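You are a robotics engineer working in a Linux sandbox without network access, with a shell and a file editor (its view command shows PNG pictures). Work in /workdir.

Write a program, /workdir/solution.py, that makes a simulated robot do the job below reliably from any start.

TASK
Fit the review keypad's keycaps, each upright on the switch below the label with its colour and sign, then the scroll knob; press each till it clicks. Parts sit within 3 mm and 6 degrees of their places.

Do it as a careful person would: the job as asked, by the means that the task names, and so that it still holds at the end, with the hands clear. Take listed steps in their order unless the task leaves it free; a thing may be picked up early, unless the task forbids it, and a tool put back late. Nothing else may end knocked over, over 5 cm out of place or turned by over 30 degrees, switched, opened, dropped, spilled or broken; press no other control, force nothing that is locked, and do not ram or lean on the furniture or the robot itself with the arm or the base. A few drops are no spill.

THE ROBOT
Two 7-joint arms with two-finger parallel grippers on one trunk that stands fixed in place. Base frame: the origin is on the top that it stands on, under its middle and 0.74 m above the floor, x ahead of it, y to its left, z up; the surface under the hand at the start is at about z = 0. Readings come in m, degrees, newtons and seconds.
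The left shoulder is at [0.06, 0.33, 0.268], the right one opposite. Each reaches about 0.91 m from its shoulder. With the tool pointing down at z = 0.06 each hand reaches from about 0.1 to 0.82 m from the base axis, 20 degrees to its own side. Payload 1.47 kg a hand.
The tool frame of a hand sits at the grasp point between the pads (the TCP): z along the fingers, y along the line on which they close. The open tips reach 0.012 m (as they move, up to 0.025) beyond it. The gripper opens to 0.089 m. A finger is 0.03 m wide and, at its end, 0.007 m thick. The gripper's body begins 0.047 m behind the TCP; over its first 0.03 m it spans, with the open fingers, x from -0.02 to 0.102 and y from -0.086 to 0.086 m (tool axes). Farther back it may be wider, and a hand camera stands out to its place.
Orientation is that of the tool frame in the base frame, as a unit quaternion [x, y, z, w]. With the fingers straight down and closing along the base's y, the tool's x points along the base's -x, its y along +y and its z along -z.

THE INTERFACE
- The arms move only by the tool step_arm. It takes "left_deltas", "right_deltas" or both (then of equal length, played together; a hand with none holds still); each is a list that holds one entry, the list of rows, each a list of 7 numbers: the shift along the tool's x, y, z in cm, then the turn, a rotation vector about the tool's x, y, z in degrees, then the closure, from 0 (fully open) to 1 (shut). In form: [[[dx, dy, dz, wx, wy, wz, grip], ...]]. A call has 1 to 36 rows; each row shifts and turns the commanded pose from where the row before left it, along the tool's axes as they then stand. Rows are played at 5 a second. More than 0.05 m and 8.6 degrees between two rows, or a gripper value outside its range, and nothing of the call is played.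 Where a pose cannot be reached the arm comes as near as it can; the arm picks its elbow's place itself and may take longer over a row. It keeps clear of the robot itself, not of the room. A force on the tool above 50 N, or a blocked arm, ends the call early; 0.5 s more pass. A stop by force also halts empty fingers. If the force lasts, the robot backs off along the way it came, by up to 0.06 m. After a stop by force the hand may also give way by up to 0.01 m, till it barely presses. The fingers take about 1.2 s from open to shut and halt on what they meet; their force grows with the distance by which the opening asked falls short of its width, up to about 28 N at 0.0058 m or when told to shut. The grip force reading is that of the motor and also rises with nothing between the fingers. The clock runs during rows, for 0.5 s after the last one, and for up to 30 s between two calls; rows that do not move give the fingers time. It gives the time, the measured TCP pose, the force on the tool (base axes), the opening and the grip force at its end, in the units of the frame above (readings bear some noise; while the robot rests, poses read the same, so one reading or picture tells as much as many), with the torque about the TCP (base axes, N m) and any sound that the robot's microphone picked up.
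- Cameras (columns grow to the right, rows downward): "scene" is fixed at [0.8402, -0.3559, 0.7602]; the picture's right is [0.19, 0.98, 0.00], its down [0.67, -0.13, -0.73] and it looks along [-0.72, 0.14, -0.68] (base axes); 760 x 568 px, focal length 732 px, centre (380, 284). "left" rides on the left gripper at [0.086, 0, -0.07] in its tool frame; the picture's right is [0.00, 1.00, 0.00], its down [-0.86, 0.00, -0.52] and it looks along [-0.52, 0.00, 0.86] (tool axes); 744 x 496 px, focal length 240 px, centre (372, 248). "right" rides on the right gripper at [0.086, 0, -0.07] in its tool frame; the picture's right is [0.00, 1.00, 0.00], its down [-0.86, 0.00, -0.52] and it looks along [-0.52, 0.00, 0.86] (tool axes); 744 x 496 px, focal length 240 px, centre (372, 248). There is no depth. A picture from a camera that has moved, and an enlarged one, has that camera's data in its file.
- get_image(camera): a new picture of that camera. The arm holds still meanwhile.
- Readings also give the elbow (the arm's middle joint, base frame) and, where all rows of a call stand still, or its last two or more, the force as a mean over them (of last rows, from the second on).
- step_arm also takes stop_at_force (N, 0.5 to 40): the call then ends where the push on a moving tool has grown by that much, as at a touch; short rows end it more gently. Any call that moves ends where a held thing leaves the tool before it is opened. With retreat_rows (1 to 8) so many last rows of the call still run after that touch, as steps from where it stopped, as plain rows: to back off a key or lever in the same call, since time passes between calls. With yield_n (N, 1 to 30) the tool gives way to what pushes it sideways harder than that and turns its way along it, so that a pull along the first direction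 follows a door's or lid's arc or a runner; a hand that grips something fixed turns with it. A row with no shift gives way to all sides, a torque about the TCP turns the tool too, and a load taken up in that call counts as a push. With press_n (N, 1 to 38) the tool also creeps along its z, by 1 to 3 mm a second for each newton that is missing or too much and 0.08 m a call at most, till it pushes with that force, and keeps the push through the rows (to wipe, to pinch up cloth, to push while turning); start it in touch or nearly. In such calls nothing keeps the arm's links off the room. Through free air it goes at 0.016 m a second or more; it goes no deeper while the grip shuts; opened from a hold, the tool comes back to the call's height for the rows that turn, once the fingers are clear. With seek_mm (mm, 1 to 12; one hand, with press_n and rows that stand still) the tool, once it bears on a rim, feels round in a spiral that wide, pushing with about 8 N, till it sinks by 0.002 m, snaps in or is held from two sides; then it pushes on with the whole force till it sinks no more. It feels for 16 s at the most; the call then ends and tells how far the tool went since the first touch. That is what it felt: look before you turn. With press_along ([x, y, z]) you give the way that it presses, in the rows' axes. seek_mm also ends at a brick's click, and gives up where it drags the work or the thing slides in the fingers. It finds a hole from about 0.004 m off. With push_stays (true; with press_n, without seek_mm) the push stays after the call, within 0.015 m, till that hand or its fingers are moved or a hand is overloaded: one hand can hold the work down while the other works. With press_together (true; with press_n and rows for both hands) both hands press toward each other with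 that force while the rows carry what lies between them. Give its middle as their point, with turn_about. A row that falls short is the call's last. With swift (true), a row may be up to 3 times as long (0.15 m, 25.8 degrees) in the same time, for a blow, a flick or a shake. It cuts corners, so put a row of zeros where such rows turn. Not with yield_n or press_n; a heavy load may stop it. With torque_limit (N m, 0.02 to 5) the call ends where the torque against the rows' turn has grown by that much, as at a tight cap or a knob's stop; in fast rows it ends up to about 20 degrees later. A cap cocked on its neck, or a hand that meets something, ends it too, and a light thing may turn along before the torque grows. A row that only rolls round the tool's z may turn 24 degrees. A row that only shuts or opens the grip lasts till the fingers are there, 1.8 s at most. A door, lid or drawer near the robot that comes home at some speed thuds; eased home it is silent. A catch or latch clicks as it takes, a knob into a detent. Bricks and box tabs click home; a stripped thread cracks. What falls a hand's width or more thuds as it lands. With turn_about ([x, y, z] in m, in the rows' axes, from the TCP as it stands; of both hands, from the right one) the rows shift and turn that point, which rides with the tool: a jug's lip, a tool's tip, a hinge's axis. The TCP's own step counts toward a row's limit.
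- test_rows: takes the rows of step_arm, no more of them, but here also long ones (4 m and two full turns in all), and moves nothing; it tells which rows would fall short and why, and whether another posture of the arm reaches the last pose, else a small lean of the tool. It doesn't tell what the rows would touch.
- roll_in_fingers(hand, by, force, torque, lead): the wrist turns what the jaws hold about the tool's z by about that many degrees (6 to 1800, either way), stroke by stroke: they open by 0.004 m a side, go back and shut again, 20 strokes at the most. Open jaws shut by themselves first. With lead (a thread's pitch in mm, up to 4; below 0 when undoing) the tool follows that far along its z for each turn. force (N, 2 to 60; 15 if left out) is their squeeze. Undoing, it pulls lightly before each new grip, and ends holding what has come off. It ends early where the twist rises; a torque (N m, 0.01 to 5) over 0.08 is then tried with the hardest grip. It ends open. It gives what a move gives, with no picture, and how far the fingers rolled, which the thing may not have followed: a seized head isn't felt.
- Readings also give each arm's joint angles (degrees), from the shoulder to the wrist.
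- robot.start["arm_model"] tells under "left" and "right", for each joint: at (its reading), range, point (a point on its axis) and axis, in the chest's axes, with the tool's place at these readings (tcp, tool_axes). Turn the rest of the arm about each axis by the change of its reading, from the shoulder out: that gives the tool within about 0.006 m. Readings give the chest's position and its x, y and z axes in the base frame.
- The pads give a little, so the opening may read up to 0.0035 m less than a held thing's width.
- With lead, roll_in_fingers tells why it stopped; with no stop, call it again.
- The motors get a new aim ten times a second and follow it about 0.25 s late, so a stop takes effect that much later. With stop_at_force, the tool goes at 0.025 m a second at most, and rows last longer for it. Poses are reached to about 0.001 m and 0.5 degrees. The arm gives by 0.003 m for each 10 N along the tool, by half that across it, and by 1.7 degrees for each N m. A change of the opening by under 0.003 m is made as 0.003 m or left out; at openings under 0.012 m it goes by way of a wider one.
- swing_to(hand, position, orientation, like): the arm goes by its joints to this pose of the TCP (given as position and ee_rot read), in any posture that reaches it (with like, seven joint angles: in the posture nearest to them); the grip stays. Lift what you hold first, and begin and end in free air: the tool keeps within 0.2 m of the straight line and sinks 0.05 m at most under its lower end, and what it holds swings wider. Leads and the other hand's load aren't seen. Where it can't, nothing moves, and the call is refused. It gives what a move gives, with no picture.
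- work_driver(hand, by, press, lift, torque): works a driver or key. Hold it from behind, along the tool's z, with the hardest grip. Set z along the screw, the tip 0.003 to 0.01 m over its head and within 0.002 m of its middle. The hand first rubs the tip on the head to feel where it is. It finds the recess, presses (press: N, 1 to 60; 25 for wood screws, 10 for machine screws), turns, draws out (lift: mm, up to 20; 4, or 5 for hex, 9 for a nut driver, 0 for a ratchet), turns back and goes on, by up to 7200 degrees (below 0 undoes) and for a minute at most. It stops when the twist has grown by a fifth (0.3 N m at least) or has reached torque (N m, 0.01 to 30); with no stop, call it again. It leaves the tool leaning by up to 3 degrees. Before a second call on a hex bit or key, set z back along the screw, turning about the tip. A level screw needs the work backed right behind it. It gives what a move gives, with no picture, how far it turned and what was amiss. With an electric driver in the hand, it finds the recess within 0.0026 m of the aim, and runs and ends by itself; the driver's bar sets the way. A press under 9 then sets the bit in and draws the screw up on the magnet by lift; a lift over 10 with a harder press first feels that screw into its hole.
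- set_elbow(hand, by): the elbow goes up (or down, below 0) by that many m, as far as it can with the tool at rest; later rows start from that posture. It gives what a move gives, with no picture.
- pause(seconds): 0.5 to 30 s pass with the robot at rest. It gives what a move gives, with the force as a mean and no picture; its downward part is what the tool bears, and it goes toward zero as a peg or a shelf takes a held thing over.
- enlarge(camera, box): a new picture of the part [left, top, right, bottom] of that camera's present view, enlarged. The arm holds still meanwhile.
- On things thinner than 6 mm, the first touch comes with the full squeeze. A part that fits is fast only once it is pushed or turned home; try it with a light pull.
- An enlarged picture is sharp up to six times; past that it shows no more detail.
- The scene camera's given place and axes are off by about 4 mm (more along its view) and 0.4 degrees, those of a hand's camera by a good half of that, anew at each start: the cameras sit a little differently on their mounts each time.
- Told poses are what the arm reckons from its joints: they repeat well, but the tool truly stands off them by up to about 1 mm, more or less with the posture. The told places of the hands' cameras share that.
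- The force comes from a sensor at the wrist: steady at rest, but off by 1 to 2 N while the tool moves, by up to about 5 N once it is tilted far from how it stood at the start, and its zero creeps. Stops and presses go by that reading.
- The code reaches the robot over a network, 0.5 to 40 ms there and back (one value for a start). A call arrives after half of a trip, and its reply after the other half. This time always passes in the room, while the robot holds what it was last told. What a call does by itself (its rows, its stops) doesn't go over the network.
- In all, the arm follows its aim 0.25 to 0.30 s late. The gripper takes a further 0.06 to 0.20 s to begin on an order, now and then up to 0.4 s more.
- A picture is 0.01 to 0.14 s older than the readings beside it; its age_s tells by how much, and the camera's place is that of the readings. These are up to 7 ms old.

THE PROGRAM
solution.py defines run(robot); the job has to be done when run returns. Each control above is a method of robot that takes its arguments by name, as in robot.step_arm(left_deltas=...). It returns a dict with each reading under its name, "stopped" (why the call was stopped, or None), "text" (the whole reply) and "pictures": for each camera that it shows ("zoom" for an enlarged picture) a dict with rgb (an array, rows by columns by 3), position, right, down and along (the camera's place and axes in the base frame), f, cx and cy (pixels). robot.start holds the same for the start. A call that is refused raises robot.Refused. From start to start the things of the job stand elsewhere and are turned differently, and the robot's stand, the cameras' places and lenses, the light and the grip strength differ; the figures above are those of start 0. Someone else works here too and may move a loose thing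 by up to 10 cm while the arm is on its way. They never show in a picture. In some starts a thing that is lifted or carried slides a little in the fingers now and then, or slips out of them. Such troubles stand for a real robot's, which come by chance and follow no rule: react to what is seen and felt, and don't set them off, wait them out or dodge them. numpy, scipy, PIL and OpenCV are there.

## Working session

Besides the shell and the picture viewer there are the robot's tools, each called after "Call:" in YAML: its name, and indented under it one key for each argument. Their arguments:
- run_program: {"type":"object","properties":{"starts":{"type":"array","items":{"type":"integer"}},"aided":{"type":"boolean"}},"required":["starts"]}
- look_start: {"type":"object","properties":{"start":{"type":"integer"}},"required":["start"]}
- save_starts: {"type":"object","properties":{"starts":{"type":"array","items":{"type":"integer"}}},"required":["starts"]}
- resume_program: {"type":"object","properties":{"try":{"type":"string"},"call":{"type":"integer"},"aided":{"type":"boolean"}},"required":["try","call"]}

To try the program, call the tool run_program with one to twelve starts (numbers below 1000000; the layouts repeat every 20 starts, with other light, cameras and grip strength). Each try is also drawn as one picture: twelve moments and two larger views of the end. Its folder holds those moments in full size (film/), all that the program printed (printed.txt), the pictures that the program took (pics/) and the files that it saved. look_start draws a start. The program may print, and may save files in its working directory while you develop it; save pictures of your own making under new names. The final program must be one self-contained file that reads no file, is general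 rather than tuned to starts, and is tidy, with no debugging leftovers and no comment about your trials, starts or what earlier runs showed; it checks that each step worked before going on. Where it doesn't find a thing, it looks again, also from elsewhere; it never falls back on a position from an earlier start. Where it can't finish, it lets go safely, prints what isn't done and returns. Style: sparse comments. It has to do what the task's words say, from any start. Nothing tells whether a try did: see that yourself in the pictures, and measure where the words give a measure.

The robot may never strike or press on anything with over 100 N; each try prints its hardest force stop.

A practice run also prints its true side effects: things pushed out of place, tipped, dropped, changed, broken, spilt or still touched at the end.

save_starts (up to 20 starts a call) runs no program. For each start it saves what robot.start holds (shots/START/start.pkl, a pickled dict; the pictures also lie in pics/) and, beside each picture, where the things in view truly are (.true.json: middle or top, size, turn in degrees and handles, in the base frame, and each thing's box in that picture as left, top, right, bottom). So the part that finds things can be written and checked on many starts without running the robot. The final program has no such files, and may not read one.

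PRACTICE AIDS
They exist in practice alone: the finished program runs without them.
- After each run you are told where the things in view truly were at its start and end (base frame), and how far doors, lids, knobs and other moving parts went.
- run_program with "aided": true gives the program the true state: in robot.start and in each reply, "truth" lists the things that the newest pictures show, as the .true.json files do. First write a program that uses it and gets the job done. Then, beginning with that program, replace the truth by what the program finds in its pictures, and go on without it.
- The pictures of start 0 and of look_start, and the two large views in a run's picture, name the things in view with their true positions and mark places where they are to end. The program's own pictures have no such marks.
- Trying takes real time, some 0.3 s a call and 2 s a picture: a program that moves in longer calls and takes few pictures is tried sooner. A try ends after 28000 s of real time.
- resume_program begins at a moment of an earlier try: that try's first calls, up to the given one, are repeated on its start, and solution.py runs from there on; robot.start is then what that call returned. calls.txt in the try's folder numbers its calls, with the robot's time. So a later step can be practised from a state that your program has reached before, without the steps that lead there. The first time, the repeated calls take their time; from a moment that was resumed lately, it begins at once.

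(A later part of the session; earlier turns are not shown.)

View /workdir/runs/014_start2/film.png

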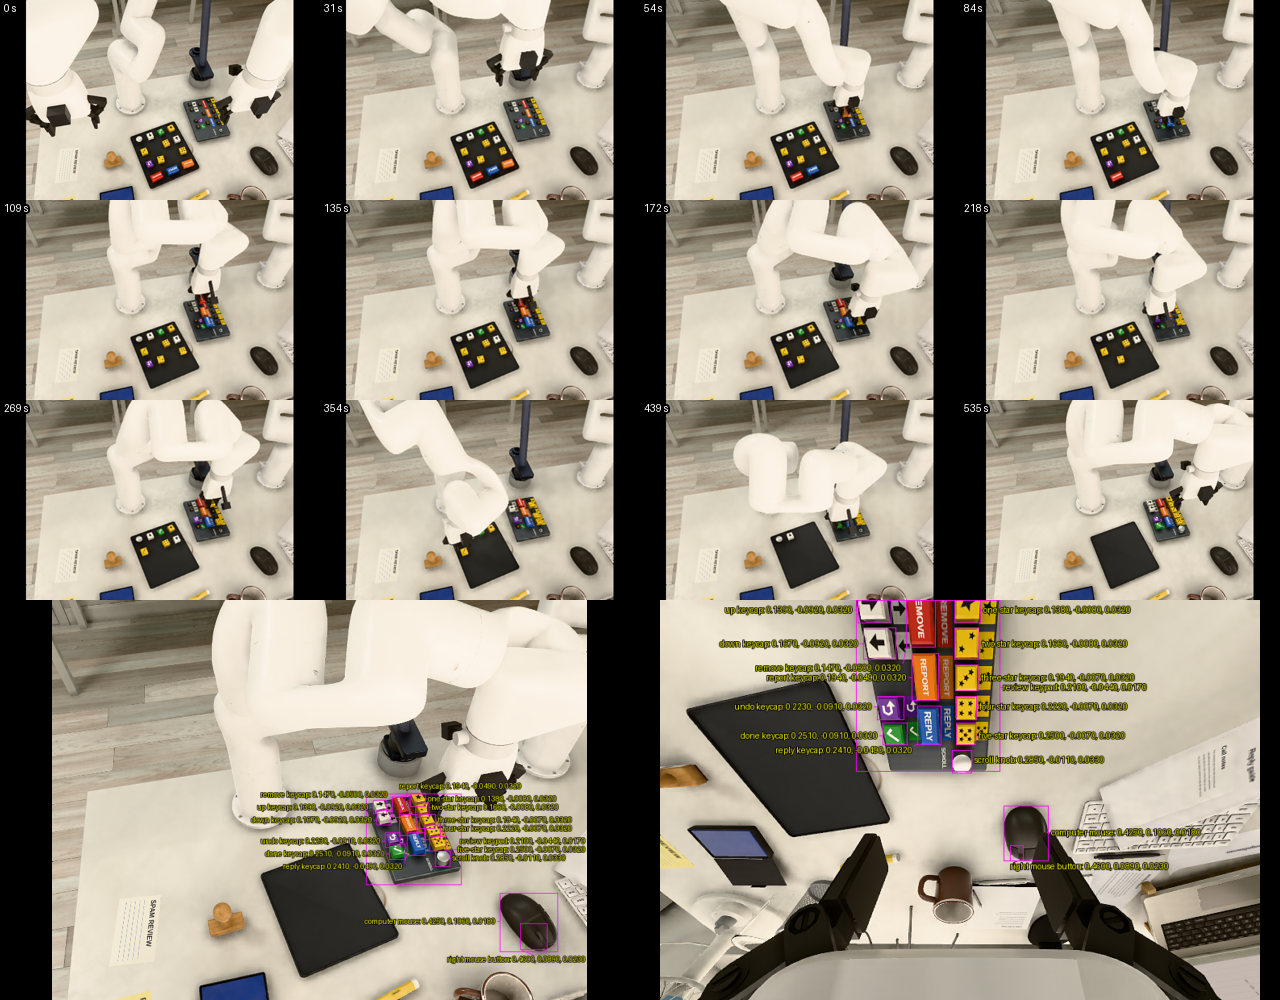

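```bash
cd /workdir && cat build.sh && wc -l src/*.py dev/*.py && cat src/10_base.py src/20_chain.py src/30_vision.py
```

```text
#!/bin/bash
# build.sh [final]
cd /workdir; out=solution.py; : > $out; first=1
for f in src/[1-9]*.py; do [ $first = 1 ] || printf '\n\n' >> $out; first=0; cat $f >> $out; done
[ "$1" = final ] || cat dev/hooks.py >> $out
[ -n "$2" ] && cat $2 >> $out
python -m py_compile $out && wc -l $out
  103 src/10_base.py
   77 src/20_chain.py
  181 src/30_vision.py
  133 src/40_parts.py
  176 src/50_hand.py
  440 src/60_job.py
    9 dev/a.py
   40 dev/b.py
   42 dev/ba.py
   23 dev/ba2.py
   34 dev/base.py
   16 dev/c.py
   31 dev/env.py
   67 dev/hooks.py
   39 dev/ik.py
   27 dev/kin.py
   78 dev/lib.py
   44 dev/lib1.py
   12 dev/m.py
   24 dev/plan.py
    9 dev/t1.py
   15 dev/t2.py
    7 dev/t3.py
   15 dev/t4.py
    6 dev/t5.py
   16 dev/t6.py
   40 dev/t7.py
   11 dev/vis.py
   15 dev/x1.py
 1730 total
"""Fits the keycaps and then the scroll knob onto the review keypad, with the right arm.

Poses are 4x4 matrices in the base frame. A part's frame lies in the middle of its top,
the keypad's in the middle of its plate; x is the signs' right, y their up.
"""
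from dataclasses import dataclass

import cv2
import numpy as np
from scipy.optimize import least_squares
from scipy.spatial.transform import Rotation

MM = 0.001

# The keypad, its keycaps and its knob.
PAD_SIZE = np.array([190, 136, 20]) * MM
SWITCHES = ([(-72 + 28 * i, 38, 22) for i in range(5)]          # x, y, keycap width (mm)
            + [(-63 + 47 * i, -4, 40) for i in range(3)]
            + [(-72 + 28 * i, -46, 22) for i in (0, 1, 3, 4)])
SHAFT = (75, 34)
LABEL_RISE, LABEL_HEIGHT = 20.5 * MM, 15 * MM
CAP_DEPTH, CAP_HEIGHT, CAP_BEVEL = 22 * MM, 16 * MM, 2 * MM
SYMBOL_SCALE, WORD_SCALE = 1.211, 0.918                         # a keycap's sign against its label's
PRINT_RISE = 0.24 * MM
KNOB_WIDTH, KNOB_HEIGHT = 24 * MM, 18 * MM
STEM_TOP, SHAFT_TOP, SEAT = 9 * MM, 14 * MM, 4 * MM             # above the plate

# The hand.
FULL_OPENING, FINGER_WIDTH, FINGER_THICKNESS, TIP = 89 * MM, 30 * MM, 7 * MM, 24 * MM
HAND_CORNERS = np.array([[x, y, TIP + 10 * MM] for x in (-0.02, 0.02) for y in (-0.027, 0.027)]
                        + [[x, y, -0.047] for x in (-0.02, 0.102) for y in (-0.07, 0.07)])
GRIP_RISE = 12.5 * MM                                           # of the TCP over a held part's top
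CARRY_HEIGHT = 0.085
UP = np.array([0.0, 0.0, 1.0])


class Trouble(Exception):
    """A step did not work out."""


# ---------------------------------------------------------------- poses

def frame(axes, origin):
    pose = np.eye(4)
    pose[:3, :3], pose[:3, 3] = axes, origin
    return pose


def shift(x=0.0, y=0.0, z=0.0):
    return frame(np.eye(3), (x, y, z))


def turn(axis, degrees):
    return frame(Rotation.from_euler(axis, degrees, degrees=True).as_matrix(), 0)


def twist(six):
    """The pose for a shift and a rotation vector."""
    return frame(Rotation.from_rotvec(six[3:6]).as_matrix(), six[:3])


def difference(start, end):
    """Shift and rotation vector from start to end, in start's axes."""
    step = inverse(start) @ end
    return np.r_[step[:3, 3], Rotation.from_matrix(step[:3, :3]).as_rotvec()]


def inverse(pose):
    return frame(pose[:3, :3].T, -pose[:3, :3].T @ pose[:3, 3])


def carry(pose, points):
    return np.asarray(points) @ pose[:3, :3].T + pose[:3, 3]


def yaw_of(pose):
    return np.degrees(np.arctan2(pose[1, 0], pose[0, 0]))


def tilt_of(pose):
    return np.degrees(np.arccos(np.clip(pose[2, 2], -1, 1)))


def levelled(pose):
    return shift(*pose[:3, 3]) @ turn("z", yaw_of(pose))


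def at_height(pose, z):
    return shift(z=z - pose[2, 3]) @ pose


def pointing_down(x, y, z, yaw):
    return shift(x, y, z) @ turn("z", yaw) @ turn("x", 180)


def apart(a, b):
    return np.linalg.norm(a[:2, 3] - b[:2, 3])


def wrap(degrees):
    return (degrees + 180) % 360 - 180


# ---------------------------------------------------------------- the arm

class Chain:
    """Kinematics of the right arm; postures are rows of seven angles in degrees."""

    def __init__(self, start):
        model = start["arm_model"]["right"]
        chest = frame(np.transpose(start["chest axes"]), start["chest position"])
        self.at, self.limits = np.array(model["at"]), np.array(model["range"])
        self.points = carry(chest, model["point"])
        self.axes = np.array(model["axis"]) @ chest[:3, :3].T
        self.axes /= np.linalg.norm(self.axes, axis=1, keepdims=True)
        self.tool = chest @ frame(Rotation.from_matrix(np.transpose(model["tool_axes"])).as_matrix(), model["tcp"])
        self.shoulder = self.points[1]
        self.seeds = np.random.default_rng(0).uniform([-110, -60, -110, 100, -170, -70, -170],
                                                      [110, 60, 110, 170, 170, 70, 170], (240, 7))

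    def forward(self, postures):
        """Tool poses, joint points and joint axes."""
        link = np.tile(np.eye(4), (len(postures), 1, 1))
        points, axes = [], []
        for point, axis, angles in zip(self.points, self.axes, (postures - self.at).T):
            points.append(link[:, :3, :3] @ point + link[:, :3, 3])
            axes.append(link[:, :3, :3] @ axis)
            joint = np.tile(np.eye(4), (len(postures), 1, 1))
            joint[:, :3, :3] = Rotation.from_rotvec(np.outer(angles, axis), degrees=True).as_matrix()
            joint[:, :3, 3] = point - joint[:, :3, :3] @ point
            link = link @ joint
        return link @ self.tool, np.stack(points, 1), np.stack(axes, 1)

    def solve(self, target, seeds=None):
        """The posture that each seed leads to, and whether it reaches the tool pose."""
        postures = np.array(self.seeds if seeds is None else seeds, float)
        for _ in range(25):
            tools, points, axes = self.forward(postures)
            spin = Rotation.from_matrix(target[:3, :3] @ tools[:, :3, :3].transpose(0, 2, 1)).as_rotvec()
            error = np.c_[target[:3, 3] - tools[:, :3, 3], 0.3 * spin]
            jacobian = np.concatenate([np.cross(axes, tools[:, None, :3, 3] - points), 0.3 * axes], 2)
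            normal = jacobian.transpose(0, 2, 1) @ jacobian + 1e-4 * np.eye(6)
            step = np.degrees(jacobian @ np.linalg.solve(normal, error[..., None]))[..., 0]
            step /= np.maximum(1, abs(step).max(1, keepdims=True) / 25)
            postures = np.clip(postures + step, self.limits[:, 0] + 2, self.limits[:, 1] - 2)
        return postures, np.linalg.norm(error, axis=1) < MM

    def options(self, target, height):
        """Postures at that height from which the tool can sink to the target, with their strain."""
        low, reached = self.solve(target)
        if reached.any():
            low = low[reached]
            high, reached = self.solve(at_height(target, max(height, target[2, 3])), low)
        if not reached.any():
            return np.zeros((0, 7)), np.zeros(0)
        return high[reached], np.maximum(self.strain(low), self.strain(high))[reached]

    def strain(self, postures):
        """Grows near joint ends, with a low elbow and with the wrist folded to the shoulder."""
        points = self.forward(postures)[1]
        margin = np.minimum(postures - self.limits[:, 0], self.limits[:, 1] - postures)
        fold = np.linalg.norm(points[:, 4] - self.shoulder, axis=1)
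        elbow_drop = self.shoulder[2] + 0.27 - points[:, 3, 2]
        return (4 * np.exp(-margin / 8).sum(1) + np.exp((0.235 - fold) / 0.015)
                + (np.maximum(elbow_drop, 0) / 0.06) ** 2 + (postures[:, [0, 2]] ** 4).sum(1) / 110 ** 4)

    @staticmethod
    def effort(starts, ends):
        """Joint travel from each start (rows) to each end (columns)."""
        return abs(starts[:, None] - ends[None]) @ (np.array([1, 2, 1, 1, 2, 1, 0.3]) / 150)

    def sag(self, start, end):
        """On the joints' straight way: the hand's lowest point, and how far the tool strays."""
        tools = self.forward(np.linspace(start, end, 25))[0]
        lowest = min(carry(tool, HAND_CORNERS)[:, 2].min() for tool in tools)
        path = tools[:, :2, 3]
        line = np.linspace(path[0], path[-1], 25)
        return lowest, np.linalg.norm(path[:, None] - line[None], axis=2).min(1).max()


# ---------------------------------------------------------------- pictures

@dataclass
class View:
    rgb: np.ndarray
    f: float
    centre: np.ndarray
    pose: np.ndarray        # of the camera: x right, y down, z along

    def project(self, points):
        local = carry(inverse(self.pose), points)
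        return self.centre + self.f * local[..., :2] / np.maximum(local[..., 2:], MM)

    def shows(self, points, boxes):
        """Which points lie in the picture and not behind one of the boxes."""
        pixels = self.project(points)
        inside = ((pixels > 3) & (pixels < np.array(self.rgb.shape[1::-1]) - 3)).all(1)
        return inside & ~hidden(points, self.pose[:3, 3], boxes)

    def grain(self, point):
        """The size of a pixel at that point."""
        return max(carry(inverse(self.pose), point)[2], MM) / self.f

    def flat(self, plane, size, pitch):
        """The picture as it lies on a plane, seen from straight above."""
        x, y = grid(size, pitch)
        where = (self.project(carry(plane, np.dstack([x, y, 0 * x]))) - 0.5).astype(np.float32)
        blur = max(0.4 * pitch / self.grain(plane[:3, 3]), 0.3)
        source = cv2.GaussianBlur(self.rgb.astype(np.float32), (0, 0), blur)
        return cv2.remap(source, where, None, cv2.INTER_CUBIC, borderMode=cv2.BORDER_CONSTANT)


def linear(rgb):
    return np.float32(255 * (np.maximum(rgb, 0) / 255) ** 2.2)


def grid(size, pitch):
    """The x and y of each pixel of a flat picture."""
    x, y = (pitch * (np.arange(n) - (n - 1) / 2) for n in np.round(np.divide(size, pitch)).astype(int))
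    return np.meshgrid(x, -y)


@dataclass
class Edges:
    """Points on a thing's outlines, which run anticlockwise."""
    points: np.ndarray
    tangents: np.ndarray
    contrast: np.ndarray    # the colour inside less that outside; zero where unknown

    def __add__(self, other):
        return Edges(*map(np.vstack, zip(vars(self).values(), vars(other).values())))

    def __getitem__(self, which):
        return Edges(self.points[which], self.tangents[which], self.contrast[which])


def line(start, end, count, contrast=(0, 0, 0)):
    along = np.subtract(end, start)
    points = start + np.outer(np.linspace(0.12, 0.88, count), along)
    return Edges(points, np.tile(along / np.linalg.norm(along), (count, 1)), np.tile(contrast, (count, 1)))


def rectangle(x, y, z, width, depth, count, contrast=(0, 0, 0)):
    corners = [np.array([x + i * width / 2, y + j * depth / 2, z]) for i, j in ((1, -1), (1, 1), (-1, 1), (-1, -1))]
    sides = [line(a, b, count, contrast) for a, b in zip(corners, corners[1:] + corners[:1])]
    return sum(sides[1:], sides[0])


def circle(z, radius, count):
    angles = np.linspace(0, 2 * np.pi, count, endpoint=False)
    cos, sin, none = np.cos(angles), np.sin(angles), 0 * angles
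    return Edges(np.c_[radius * cos, radius * sin, none + z], np.c_[-sin, cos, none], np.zeros((count, 3)))


def hidden(points, eye, boxes):
    """Which points lie behind one of the boxes (pose of the middle, size)."""
    result = np.zeros(len(points), bool)
    for pose, size in boxes:
        start = carry(inverse(pose), eye)
        ray = carry(inverse(pose), points) - start + 1e-12
        near, far = (-np.divide(size, 2) - start) / ray, (np.divide(size, 2) - start) / ray
        enters, leaves = np.minimum(near, far).max(1), np.maximum(near, far).min(1)
        result |= (enters < leaves) & (enters < 1) & (leaves > 0)
    return result


def trace(view, light, pose, edges, reach):
    """Finds each edge point in the picture: its pixel and outward normal, the bright side, whether it shows."""
    points = carry(pose, edges.points)
    pixels = view.project(points)
    along = view.project(points + MM * edges.tangents @ pose[:3, :3].T) - pixels
    normals = np.c_[-along[:, 1], along[:, 0]] / np.linalg.norm(along, axis=1, keepdims=True)
    steps, stride = np.linspace(-1, 1, 41, retstep=True)
    span = max(reach / view.grain(pose[:3, 3]), 2.5)
    where = (pixels[:, None] + span * steps[:, None] * normals[:, None] - 0.5).astype(np.float32)
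    gap = np.float32(max(1, span * stride) * normals[:, None])
    inner, outer = (cv2.remap(light, where + side * gap, None, cv2.INTER_LINEAR, borderValue=[np.nan] * 3)
                    for side in (-1, 1))
    change = np.nan_to_num(inner - outer)
    known = np.linalg.norm(edges.contrast, axis=1, keepdims=True)
    response = np.where(known > 0, np.einsum("nkc,nc->nk", change, edges.contrast / (known + 1e-9)),
                        np.linalg.norm(change, axis=2))
    best = (response * (1 - 0.5 * steps ** 2)).argmax(1)
    near = abs(steps - steps[best, None]) * span < 2.5
    peak = np.where(near, response, 0).max(1)
    weights = near * np.maximum(response - 0.6 * peak[:, None], 0)
    offsets = span * (weights @ steps) / (weights.sum(1) + 1e-9)
    shows = np.isfinite(inner + outer).all((1, 2)) & (peak > 4) & (best > 0) & (best < len(steps) - 1)
    bright = np.sign(np.einsum("nk,nkc->n", weights, change))
    return pixels + offsets[:, None] * normals, normals, bright, shows


def fit(view, guess, edges, leeway, reaches, start=None):
    """Lays the edges onto the picture, within the leeway (m and rad) about the guess.

    Gives the pose and which of the edge points agree with it."""
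    if len(edges.points) < 8:
        return guess, np.zeros(1, bool)
    light = cv2.GaussianBlur(linear(view.rgb), (0, 0), 0.8)
    # Besides the pose, the state holds by how many pixels bright areas look too large, in print and on bodies.
    leeway = np.r_[leeway, 0.6, 0.3]
    state = np.r_[np.zeros(6) if start is None else difference(guess, start), 0, 0] / leeway
    glare = np.where(edges.contrast.any(1), 6, 7)

    def misses(state):
        off = pixels - view.project(carry(guess @ twist(state * leeway), edges.points))
        return (off * normals).sum(1) - (state * leeway)[glare] * bright

    def residuals(state):
        off = misses(state)[shows] / tolerance
        return np.r_[np.sign(off) * np.sqrt(np.log1p(off ** 2)), state]

    for reach in reaches:
        pixels, normals, bright, shows = trace(view, light, guess @ twist(state * leeway), edges, reach)
        tolerance = max(0.15 * reach / view.grain(guess[:3, 3]), 0.5)
        state = least_squares(residuals, state, max_nfev=25).x
    fit.info = (*(state * leeway)[6:], np.median(abs(misses(state)[shows])) if shows.any() else 9)
    return guess @ twist(state * leeway), shows & (abs(misses(state)) < 2.5 * tolerance)


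def matches(image, template, pitch, angles, least):
    """Where a template lies in a flat picture: (score, pose in its plane), best first."""
    side = int(np.hypot(*image.shape[:2]))
    middle = (np.array(image.shape[::-1]) - 1) / 2
    grain = np.random.default_rng(0).normal(0, 2, (side, side)).astype(np.float32)
    found = []
    for angle in angles:
        warp = cv2.getRotationMatrix2D(tuple(middle), -float(angle), 1)
        warp[:, 2] += (side - 1) / 2 - middle
        turned = cv2.warpAffine(np.float32(image), warp, (side, side)) + grain
        scores = cv2.matchTemplate(turned, np.float32(template), cv2.TM_CCOEFF_NORMED)
        peaks = (scores > least) & (scores == cv2.dilate(scores, np.ones((9, 9))))
        for row, column in np.argwhere(peaks):
            y, x = pitch * (np.array([row, column]) - (np.array(scores.shape) - 1) / 2)
            found.append((scores[row, column], turn("z", angle) @ shift(x, -y)))
    return sorted(found, key=lambda match: -match[0])


def distinct(found, distance, count):
    """The best few of the (score, pose) pairs that lie apart from each other."""
    kept = []
    for match in found:
        if all(apart(match[1], other[1]) > distance for other in kept):
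            kept.append(match)
        if len(kept) == count:
            break
    return kept


def rings(image, pitch, radius):
    """Where a flat picture shows a circle of that radius: (score, pose in its plane), best first."""
    grey = cv2.GaussianBlur(image.mean(2), (0, 0), 0.8)
    slope = cv2.Sobel(grey, -1, 1, 0, scale=1 / 8) - 1j * cv2.Sobel(grey, -1, 0, 1, scale=1 / 8)
    lie = slope ** 2 / (abs(slope) ** 2 + 2 ** 2)
    x, y = grid([(2 * round(radius / pitch) + 7) * pitch] * 2, pitch)
    ring = np.exp(-((np.hypot(x, y) - radius) / (0.7 * pitch)) ** 2)
    kernel = ring / ring.sum() * np.exp(2j * np.arctan2(y, x))
    scores = sum(cv2.filter2D(np.float32(part(lie)), -1, np.float32(part(kernel))) for part in (np.real, np.imag))
    x, y = grid(np.multiply(grey.shape[::-1], pitch), pitch)
    peaks = (scores > 0.45) & (scores == cv2.dilate(scores, np.ones((9, 9))))
    return sorted(zip(scores[peaks], map(shift, x[peaks], y[peaks])), key=lambda match: -match[0])
```

```bash
cd /workdir && cat src/40_parts.py src/50_hand.py
```

```text
# ---------------------------------------------------------------- the parts

class Sign:
    """A label's colour and sign, scaled to the keycap that belongs to it."""
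    PITCH = 0.1 * MM

    def __init__(self, view, label, width):
        self.size = np.array([width, CAP_DEPTH]) - 2 * CAP_BEVEL
        scale = WORD_SCALE if width > CAP_DEPTH + MM else SYMBOL_SCALE
        x, y = grid(self.size, self.PITCH)
        picture = view.flat(label, self.size / scale, self.PITCH / scale)
        inset = np.minimum(width / 2 - abs(x) / scale, LABEL_HEIGHT / 2 - abs(y) / scale)
        self.ground = np.median(picture[(inset > 0.6 * MM) & (inset < 1.2 * MM)], axis=0)
        picture[inset < 0.7 * MM] = self.ground
        unlike = np.linalg.norm(picture - self.ground, axis=2)
        self.ink = np.median(picture[unlike > 0.75 * unlike.max()], axis=0)
        self.towards_ink = (self.ink - self.ground) / np.linalg.norm(self.ink - self.ground)
        contrast = linear(self.ink) - linear(self.ground)
        self.cover = cv2.GaussianBlur((linear(picture) - linear(self.ground)) @ contrast / (contrast @ contrast),
                                      (0, 0), 1)
        outlines = cv2.findContours(np.uint8(self.cover > 0.5), cv2.RETR_LIST, cv2.CHAIN_APPROX_NONE)[0]
        columns, rows = np.vstack(outlines)[::6, 0].T
        down, right = (slope[rows, columns] for slope in np.gradient(self.cover))
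        steepness = np.hypot(down, right)[:, None]
        outward = np.c_[-right, down, 0 * down] / steepness
        points = np.c_[x[rows, columns], y[rows, columns], PRINT_RISE + 0 * down]
        points += outward * self.PITCH * (self.cover[rows, columns, None] - 0.5) / steepness
        self.edges = Edges(points, np.cross(UP, outward), np.tile(contrast, (len(points), 1)))

    def template(self, pitch):
        x, y = grid(self.size - 0.5 * MM, pitch)
        where = np.dstack([x, -y]) / self.PITCH + (np.array(self.cover.shape[::-1]) - 1) / 2
        return cv2.remap(cv2.GaussianBlur(self.cover, (0, 0), 0.5 * pitch / self.PITCH), np.float32(where), None,
                         cv2.INTER_LINEAR)

    def has_colour(self, view, pose):
        pitch = 0.5 * MM
        seen = np.median(view.flat(pose, self.size - 0.5 * MM, pitch)[self.template(pitch) < 0.1], axis=0)
        wanted, tint = ((colour - colour.mean()) / (colour.max() + 1) for colour in (self.ground, seen))
        if np.linalg.norm(wanted) < 0.2:
            return np.linalg.norm(tint) < 0.22
        return np.linalg.norm(tint) > 0.14 and wanted @ tint > 0.85 * np.linalg.norm(wanted) * np.linalg.norm(tint)


class Part:
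    def __init__(self, name, size, x, y, peg_top):
        self.name, self.size = name, np.array(size)
        self.seat = shift(x, y, SEAT + size[2])     # on the keypad
        self.travel = peg_top - SEAT
        self.pose, self.edges = None, None
        self.on, self.home, self.tries = False, False, 0

    def box(self, pose, margin=0.0):
        return pose @ shift(z=-self.size[2] / 2), self.size + 2 * margin

    def corners(self, pose, margin):
        middle, size = self.box(pose, margin)
        return carry(middle, (np.array(list(np.ndindex(2, 2, 2))) - 0.5) * size)

    def facing(self, view, pose, boxes):
        """Its edges that the camera can see."""
        edges = self.edges
        depth = -edges.points[:, 2:]
        normals = np.where(depth < 0.1 * MM, UP, np.cross(edges.tangents, UP) + UP * (depth < 3 * MM))
        towards = carry(inverse(pose), view.pose[:3, 3]) - edges.points
        return edges[((normals * towards).sum(1) > 5 * MM) & view.shows(carry(pose, edges.points), boxes)]

    def refine(self, view, guess, leeway, boxes=(), start=None):
        """Its pose from its edges, and the share of them that agree."""
        pose = guess if start is None else start
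        least = 3 * view.grain(pose[:3, 3])
        for reaches in ((1.5 * MM, 0.8 * MM), (0.5 * MM, 0.3 * MM)):
            pose, agree = fit(view, guess, self.facing(view, pose, boxes), leeway, np.maximum(reaches, least), pose)
        return pose, agree.mean()


class Keycap(Part):
    def __init__(self, name, x, y, width):
        super().__init__(name, (width, CAP_DEPTH, CAP_HEIGHT), x, y, STEM_TOP)
        self.label = shift(x, y + LABEL_RISE)
        self.sign = None

    def label_edges(self):
        colour = (1, 1, 1) if self.sign is None else linear(self.sign.ground)
        return rectangle(*self.label[:3, 3], self.size[0], LABEL_HEIGHT, 8, colour)

    def read_label(self, view, keypad):
        keypad, agree = fit(view, keypad, self.label_edges(), [MM, MM] + [1e-5] * 4, (1.5 * MM, 0.6 * MM))
        if agree.mean() < 0.75:
            raise Trouble("a label can't be read")
        self.sign = Sign(view, keypad @ self.label, self.size[0])
        self.edges = (self.sign.edges + rectangle(0, 0, 0, *self.sign.size, 12)
                      + rectangle(0, 0, -CAP_BEVEL, *self.size[:2], 12)
                      + rectangle(0, 0, -CAP_HEIGHT, *self.size[:2], 24))

    def search(self, view, plane, picture, pitch, angles, least):
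        """Poses at which a flat picture shows its sign and colour: (score, pose), best first."""
        found = matches(picture @ self.sign.towards_ink, self.sign.template(pitch), pitch, angles, least)
        return [(score, plane @ pose) for score, pose in found]

    def has_colour(self, view, pose):
        return self.sign.has_colour(view, pose)


class Knob(Part):
    def __init__(self):
        super().__init__("scroll knob", (KNOB_WIDTH, KNOB_WIDTH, KNOB_HEIGHT), *np.multiply(SHAFT, MM), SHAFT_TOP)
        self.edges = circle(0, KNOB_WIDTH / 2, 72) + circle(-KNOB_HEIGHT, KNOB_WIDTH / 2, 72)

    def search(self, view, plane, picture, pitch, angles, least):
        return [(score, plane @ pose) for score, pose in rings(picture, pitch, KNOB_WIDTH / 2) if score > least - 0.2]

    def has_colour(self, view, pose):
        colour = view.flat(pose, (14 * MM, 14 * MM), MM).mean((0, 1))
        return np.ptp(colour) < 0.25 * colour.max() and colour.max() > 60


def locate(part, view, guesses, around, angles, leeway, boxes=()):
    """A part near one of the guesses: its score and pose, or (0, None)."""
    found = []
    for guess in guesses:
        pitch = max(0.25 * MM, 0.8 * view.grain(guess[:3, 3]))
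        picture = view.flat(guess, part.size[:2].max() + 2 * np.array([around, around]), pitch)
        found += part.search(view, guess, picture, pitch, angles, 0.65)
    # A lone star looks alike in five turns: the keycap's edges decide.
    best, rivals = max((score for score, _ in found), default=0), []
    for score, pose in sorted(found, key=lambda match: -match[0]):
        if score > best - 0.03 and all(abs(wrap(yaw_of(pose) - yaw_of(rival))) > 30 for rival in rivals):
            rivals.append(pose)
    pose, agreement = max((part.refine(view, rival, leeway, boxes) for rival in rivals), key=lambda pair: pair[1],
                          default=(None, 0))
    locate.info = (best, agreement)
    return (best, pose) if agreement > 0.5 else (0, None)
# ---------------------------------------------------------------- the hand

def tool_pose(reply, side):
    return frame(Rotation.from_quat(reply[side + "_ee_rot"]).as_matrix(), reply[side + "_position"])


def camera_pose(picture):
    axes = np.transpose([picture["right"], picture["down"], picture["along"]])
    return frame(Rotation.from_matrix(axes).as_matrix(), picture["position"])


def row_between(start, end, grip):
    step = difference(start, end)
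    return np.r_[100 * step[:3], np.degrees(step[3:]), grip].tolist()


def rows_along(poses, grip, stride=0.035, swivel=8.0):
    rows = []
    for start, end in zip(poses, poses[1:]):
        way, spin = end[:3, 3] - start[:3, 3], difference(start, end)[3:]
        count = int(max(np.linalg.norm(way) / stride, np.degrees(np.linalg.norm(spin)) / swivel)) + 1
        steps = [shift(*share * way) @ start @ twist(np.r_[0, 0, 0, share * spin]) for share in np.linspace(0, 1, count + 1)]
        rows += [row_between(a, b, grip) for a, b in zip(steps, steps[1:])]
    return rows


class Hand:
    """The right hand with its camera."""

    def __init__(self, robot):
        self.robot, self.chain = robot, Chain(robot.start)
        self.grip, self.clicked = 0.0, False
        self.note(robot.start)
        self.lens = robot.start["pictures"]["right"]
        self.told_mount = self.mount = inverse(self.pose) @ camera_pose(self.lens)

    def note(self, reply):
        self.pose, self.posture = tool_pose(reply, "right"), np.array(reply["right_joint angles"])
        self.opening, self.force = reply["right_opening"], np.array(reply["right_wrist_force"])
        self.stopped = reply["stopped"]
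        self.dropped = False
        self.clicked |= any(sound in str(reply.get("heard")) for sound in ("snap", "click"))

    def still(self, count):
        return [[0, 0, 0, 0, 0, 0, self.grip]] * count

    def play(self, rows, **options):
        for first in range(0, len(rows), 36):
            self.note(self.robot.step_arm(right_deltas=[rows[first:first + 36]], **options))
            if self.stopped:
                break

    def move(self, *poses, stride=0.035, **options):
        """Goes through the poses in straight lines; tells whether it got to the last."""
        self.play(rows_along([self.pose, *poses], self.grip, stride) + self.still(1), **options)
        miss = difference(poses[-1], self.pose)
        return np.linalg.norm(miss[:3]) < 2.5 * MM and np.degrees(np.linalg.norm(miss[3:])) < 2

    def feel_to(self, target):
        return self.move(target, stride=5 * MM, stop_at_force=5)

    def settle_at(self, target):
        """The arm ignores tiny steps, so corrections come by way of a hop."""
        for _ in range(3):
            if not self.move(shift(z=3 * MM) @ target, target):
                raise Trouble("the hand doesn't get there")
            if apart(self.pose, target) < 0.35 * MM:
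                break

    def rise(self, height):
        if self.pose[2, 3] < height - 3 * MM:
            self.move(at_height(self.pose, height), stride=0.015 if height < 0.1 else 0.035)

    def open_to(self, opening):
        grip = float(np.clip(1 - opening / FULL_OPENING, 0, 1))
        if grip != self.grip:
            self.grip = grip
            self.play(self.still(1))

    def press(self, force, rows=5):
        """Pushes straight down, giving way to the side."""
        self.play(self.still(rows), press_n=force, yield_n=1.5 if force < 10 else 2,
                  press_along=(-self.pose[2, :3]).tolist())

    def test(self, poses):
        rows = [row_between(a, b, self.grip) for a, b in zip([self.pose] + poses, poses)]
        return self.robot.test_rows(right_deltas=[rows])["text"]

    def reaches(self, target):
        text = self.test([target])
        return "every row is in reach" in text or "another posture of the arm reaches" in text

    def ways(self, target):
        """Poses on the way to a target: straight or bowed away from the shoulder, turning either way round."""
        start, foot = self.pose, self.chain.shoulder * (1, 1, 0)
        spin = wrap(yaw_of(target) - yaw_of(start))
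        for angle in (spin, spin - np.copysign(360, spin)):
            for bow in (0, 0.12):
                poses = []
                for share in (0.25, 0.5, 0.75):
                    point = (1 - share) * start[:3, 3] + share * target[:3, 3]
                    outward = (point - foot) * (1, 1, 0)
                    radius = np.linalg.norm(outward)
                    point += outward / radius * np.clip(0.26 - radius, 0, bow * np.sin(np.pi * share))
                    poses.append(shift(*point) @ turn("z", share * angle) @ frame(start[:3, :3], 0))
                yield poses + [target]

    def glide(self, target, low):
        """Goes to the target without a change of posture, if the arm can then also sink to low."""
        for poses in self.ways(target):
            if "every row is in reach" in self.test(poses + [shift(z=-2 * MM) @ low]):
                return self.move(*poses)
        return False

    def swing(self, target, posture):
        """Goes to the target by the joints, as high over the desk as their detour calls for."""
        for height in (0.1, 0.14, 0.19, 0.25):
            start, end = (at_height(pose, max(height, pose[2, 3])) for pose in (self.pose, target))
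            first, last = (self.chain.solve(pose, [seed])[0][0] for pose, seed in ((start, self.posture), (end, posture)))
            lowest, stray = self.chain.sag(first, last)
            if lowest > 0.05 + np.clip(2 * (stray - 0.04), 0, 0.15):
                break
        self.rise(height)
        try:
            self.note(self.robot.swing_to(hand="right", position=end[:3, 3].tolist(), like=last.tolist(),
                                          orientation=Rotation.from_matrix(end[:3, :3]).as_quat().tolist()))
        except self.robot.Refused:
            return False
        return not self.stopped and self.move(target)

    def travel(self, low, posture=None):
        """Goes over the things on the desk to a pose, or to carrying height above it."""
        target = at_height(low, max(CARRY_HEIGHT, low[2, 3]))
        self.rise(CARRY_HEIGHT)
        if (posture is None or posture[5] * self.posture[5] > 0) and self.glide(target, low):
            return
        postures, strain = self.chain.options(low, CARRY_HEIGHT)
        for retreat in (False, True):
            if retreat:
                roomy = shift(0.34, -0.2, 0.26) @ frame(self.pose[:3, :3], 0)
                self.glide(roomy, roomy)
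            costs = strain + self.chain.effort((self.posture if posture is None else posture)[None], postures)[0]
            for _ in range(3):
                if self.stopped or not np.isfinite(costs).any():
                    break
                best = postures[costs.argmin()]
                if self.swing(target, best) and "every row is in reach" in self.test([low]):
                    return
                costs[abs(postures - best).max(1) < 40] = np.inf
        if self.stopped or not self.glide(target, low):
            raise Trouble(self.stopped or "the arm finds no way there")

    def boxes(self, body=True):
        """The fingers and the gripper's body, as they block the camera's view."""
        fingers = [(self.pose @ shift(0, side * (self.opening / 2 + 5 * MM), -5 * MM), (0.026, 12 * MM, 0.06))
                   for side in (-1, 1)]
        return fingers + body * [(self.pose @ shift(z=-0.05), (0.04, self.opening + 0.07, 0.09))]

    def whole_view(self):
        """What the camera would show, without taking a picture."""
        return View(self.lens["rgb"], self.lens["f"], np.array([self.lens["cx"], self.lens["cy"]]), self.pose @ self.mount)

    def look(self, points):
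        """A picture, enlarged as far as it still shows these points."""
        size = np.array(self.lens["rgb"].shape[1::-1])
        pixels = np.clip(self.whole_view().project(points), 0, size)
        unit = size // np.gcd(*size)
        extent = unit * int(np.ceil(np.clip((np.ptp(pixels, axis=0) / unit).max(), size[0] / unit[0] / 6, np.gcd(*size))))
        corner = np.clip((pixels.min(0) + pixels.max(0) - extent) / 2, 0, size - extent).astype(int)
        picture = self.robot.enlarge(camera="right", box=np.r_[corner, corner + extent].tolist())["pictures"]["zoom"]
        self.pose = camera_pose(picture) @ inverse(self.told_mount)
        return View(picture["rgb"], picture["f"], np.array([picture["cx"], picture["cy"]]), self.pose @ self.mount)

    def vantage(self, x, y, z, yaw, height):
        """The tool pose that has the camera that high over a point, and the fingers out of its way."""
        return pointing_down(x, y, z + height, yaw) @ shift(0.2 * height) @ shift(*-self.mount[:3, 3])
```

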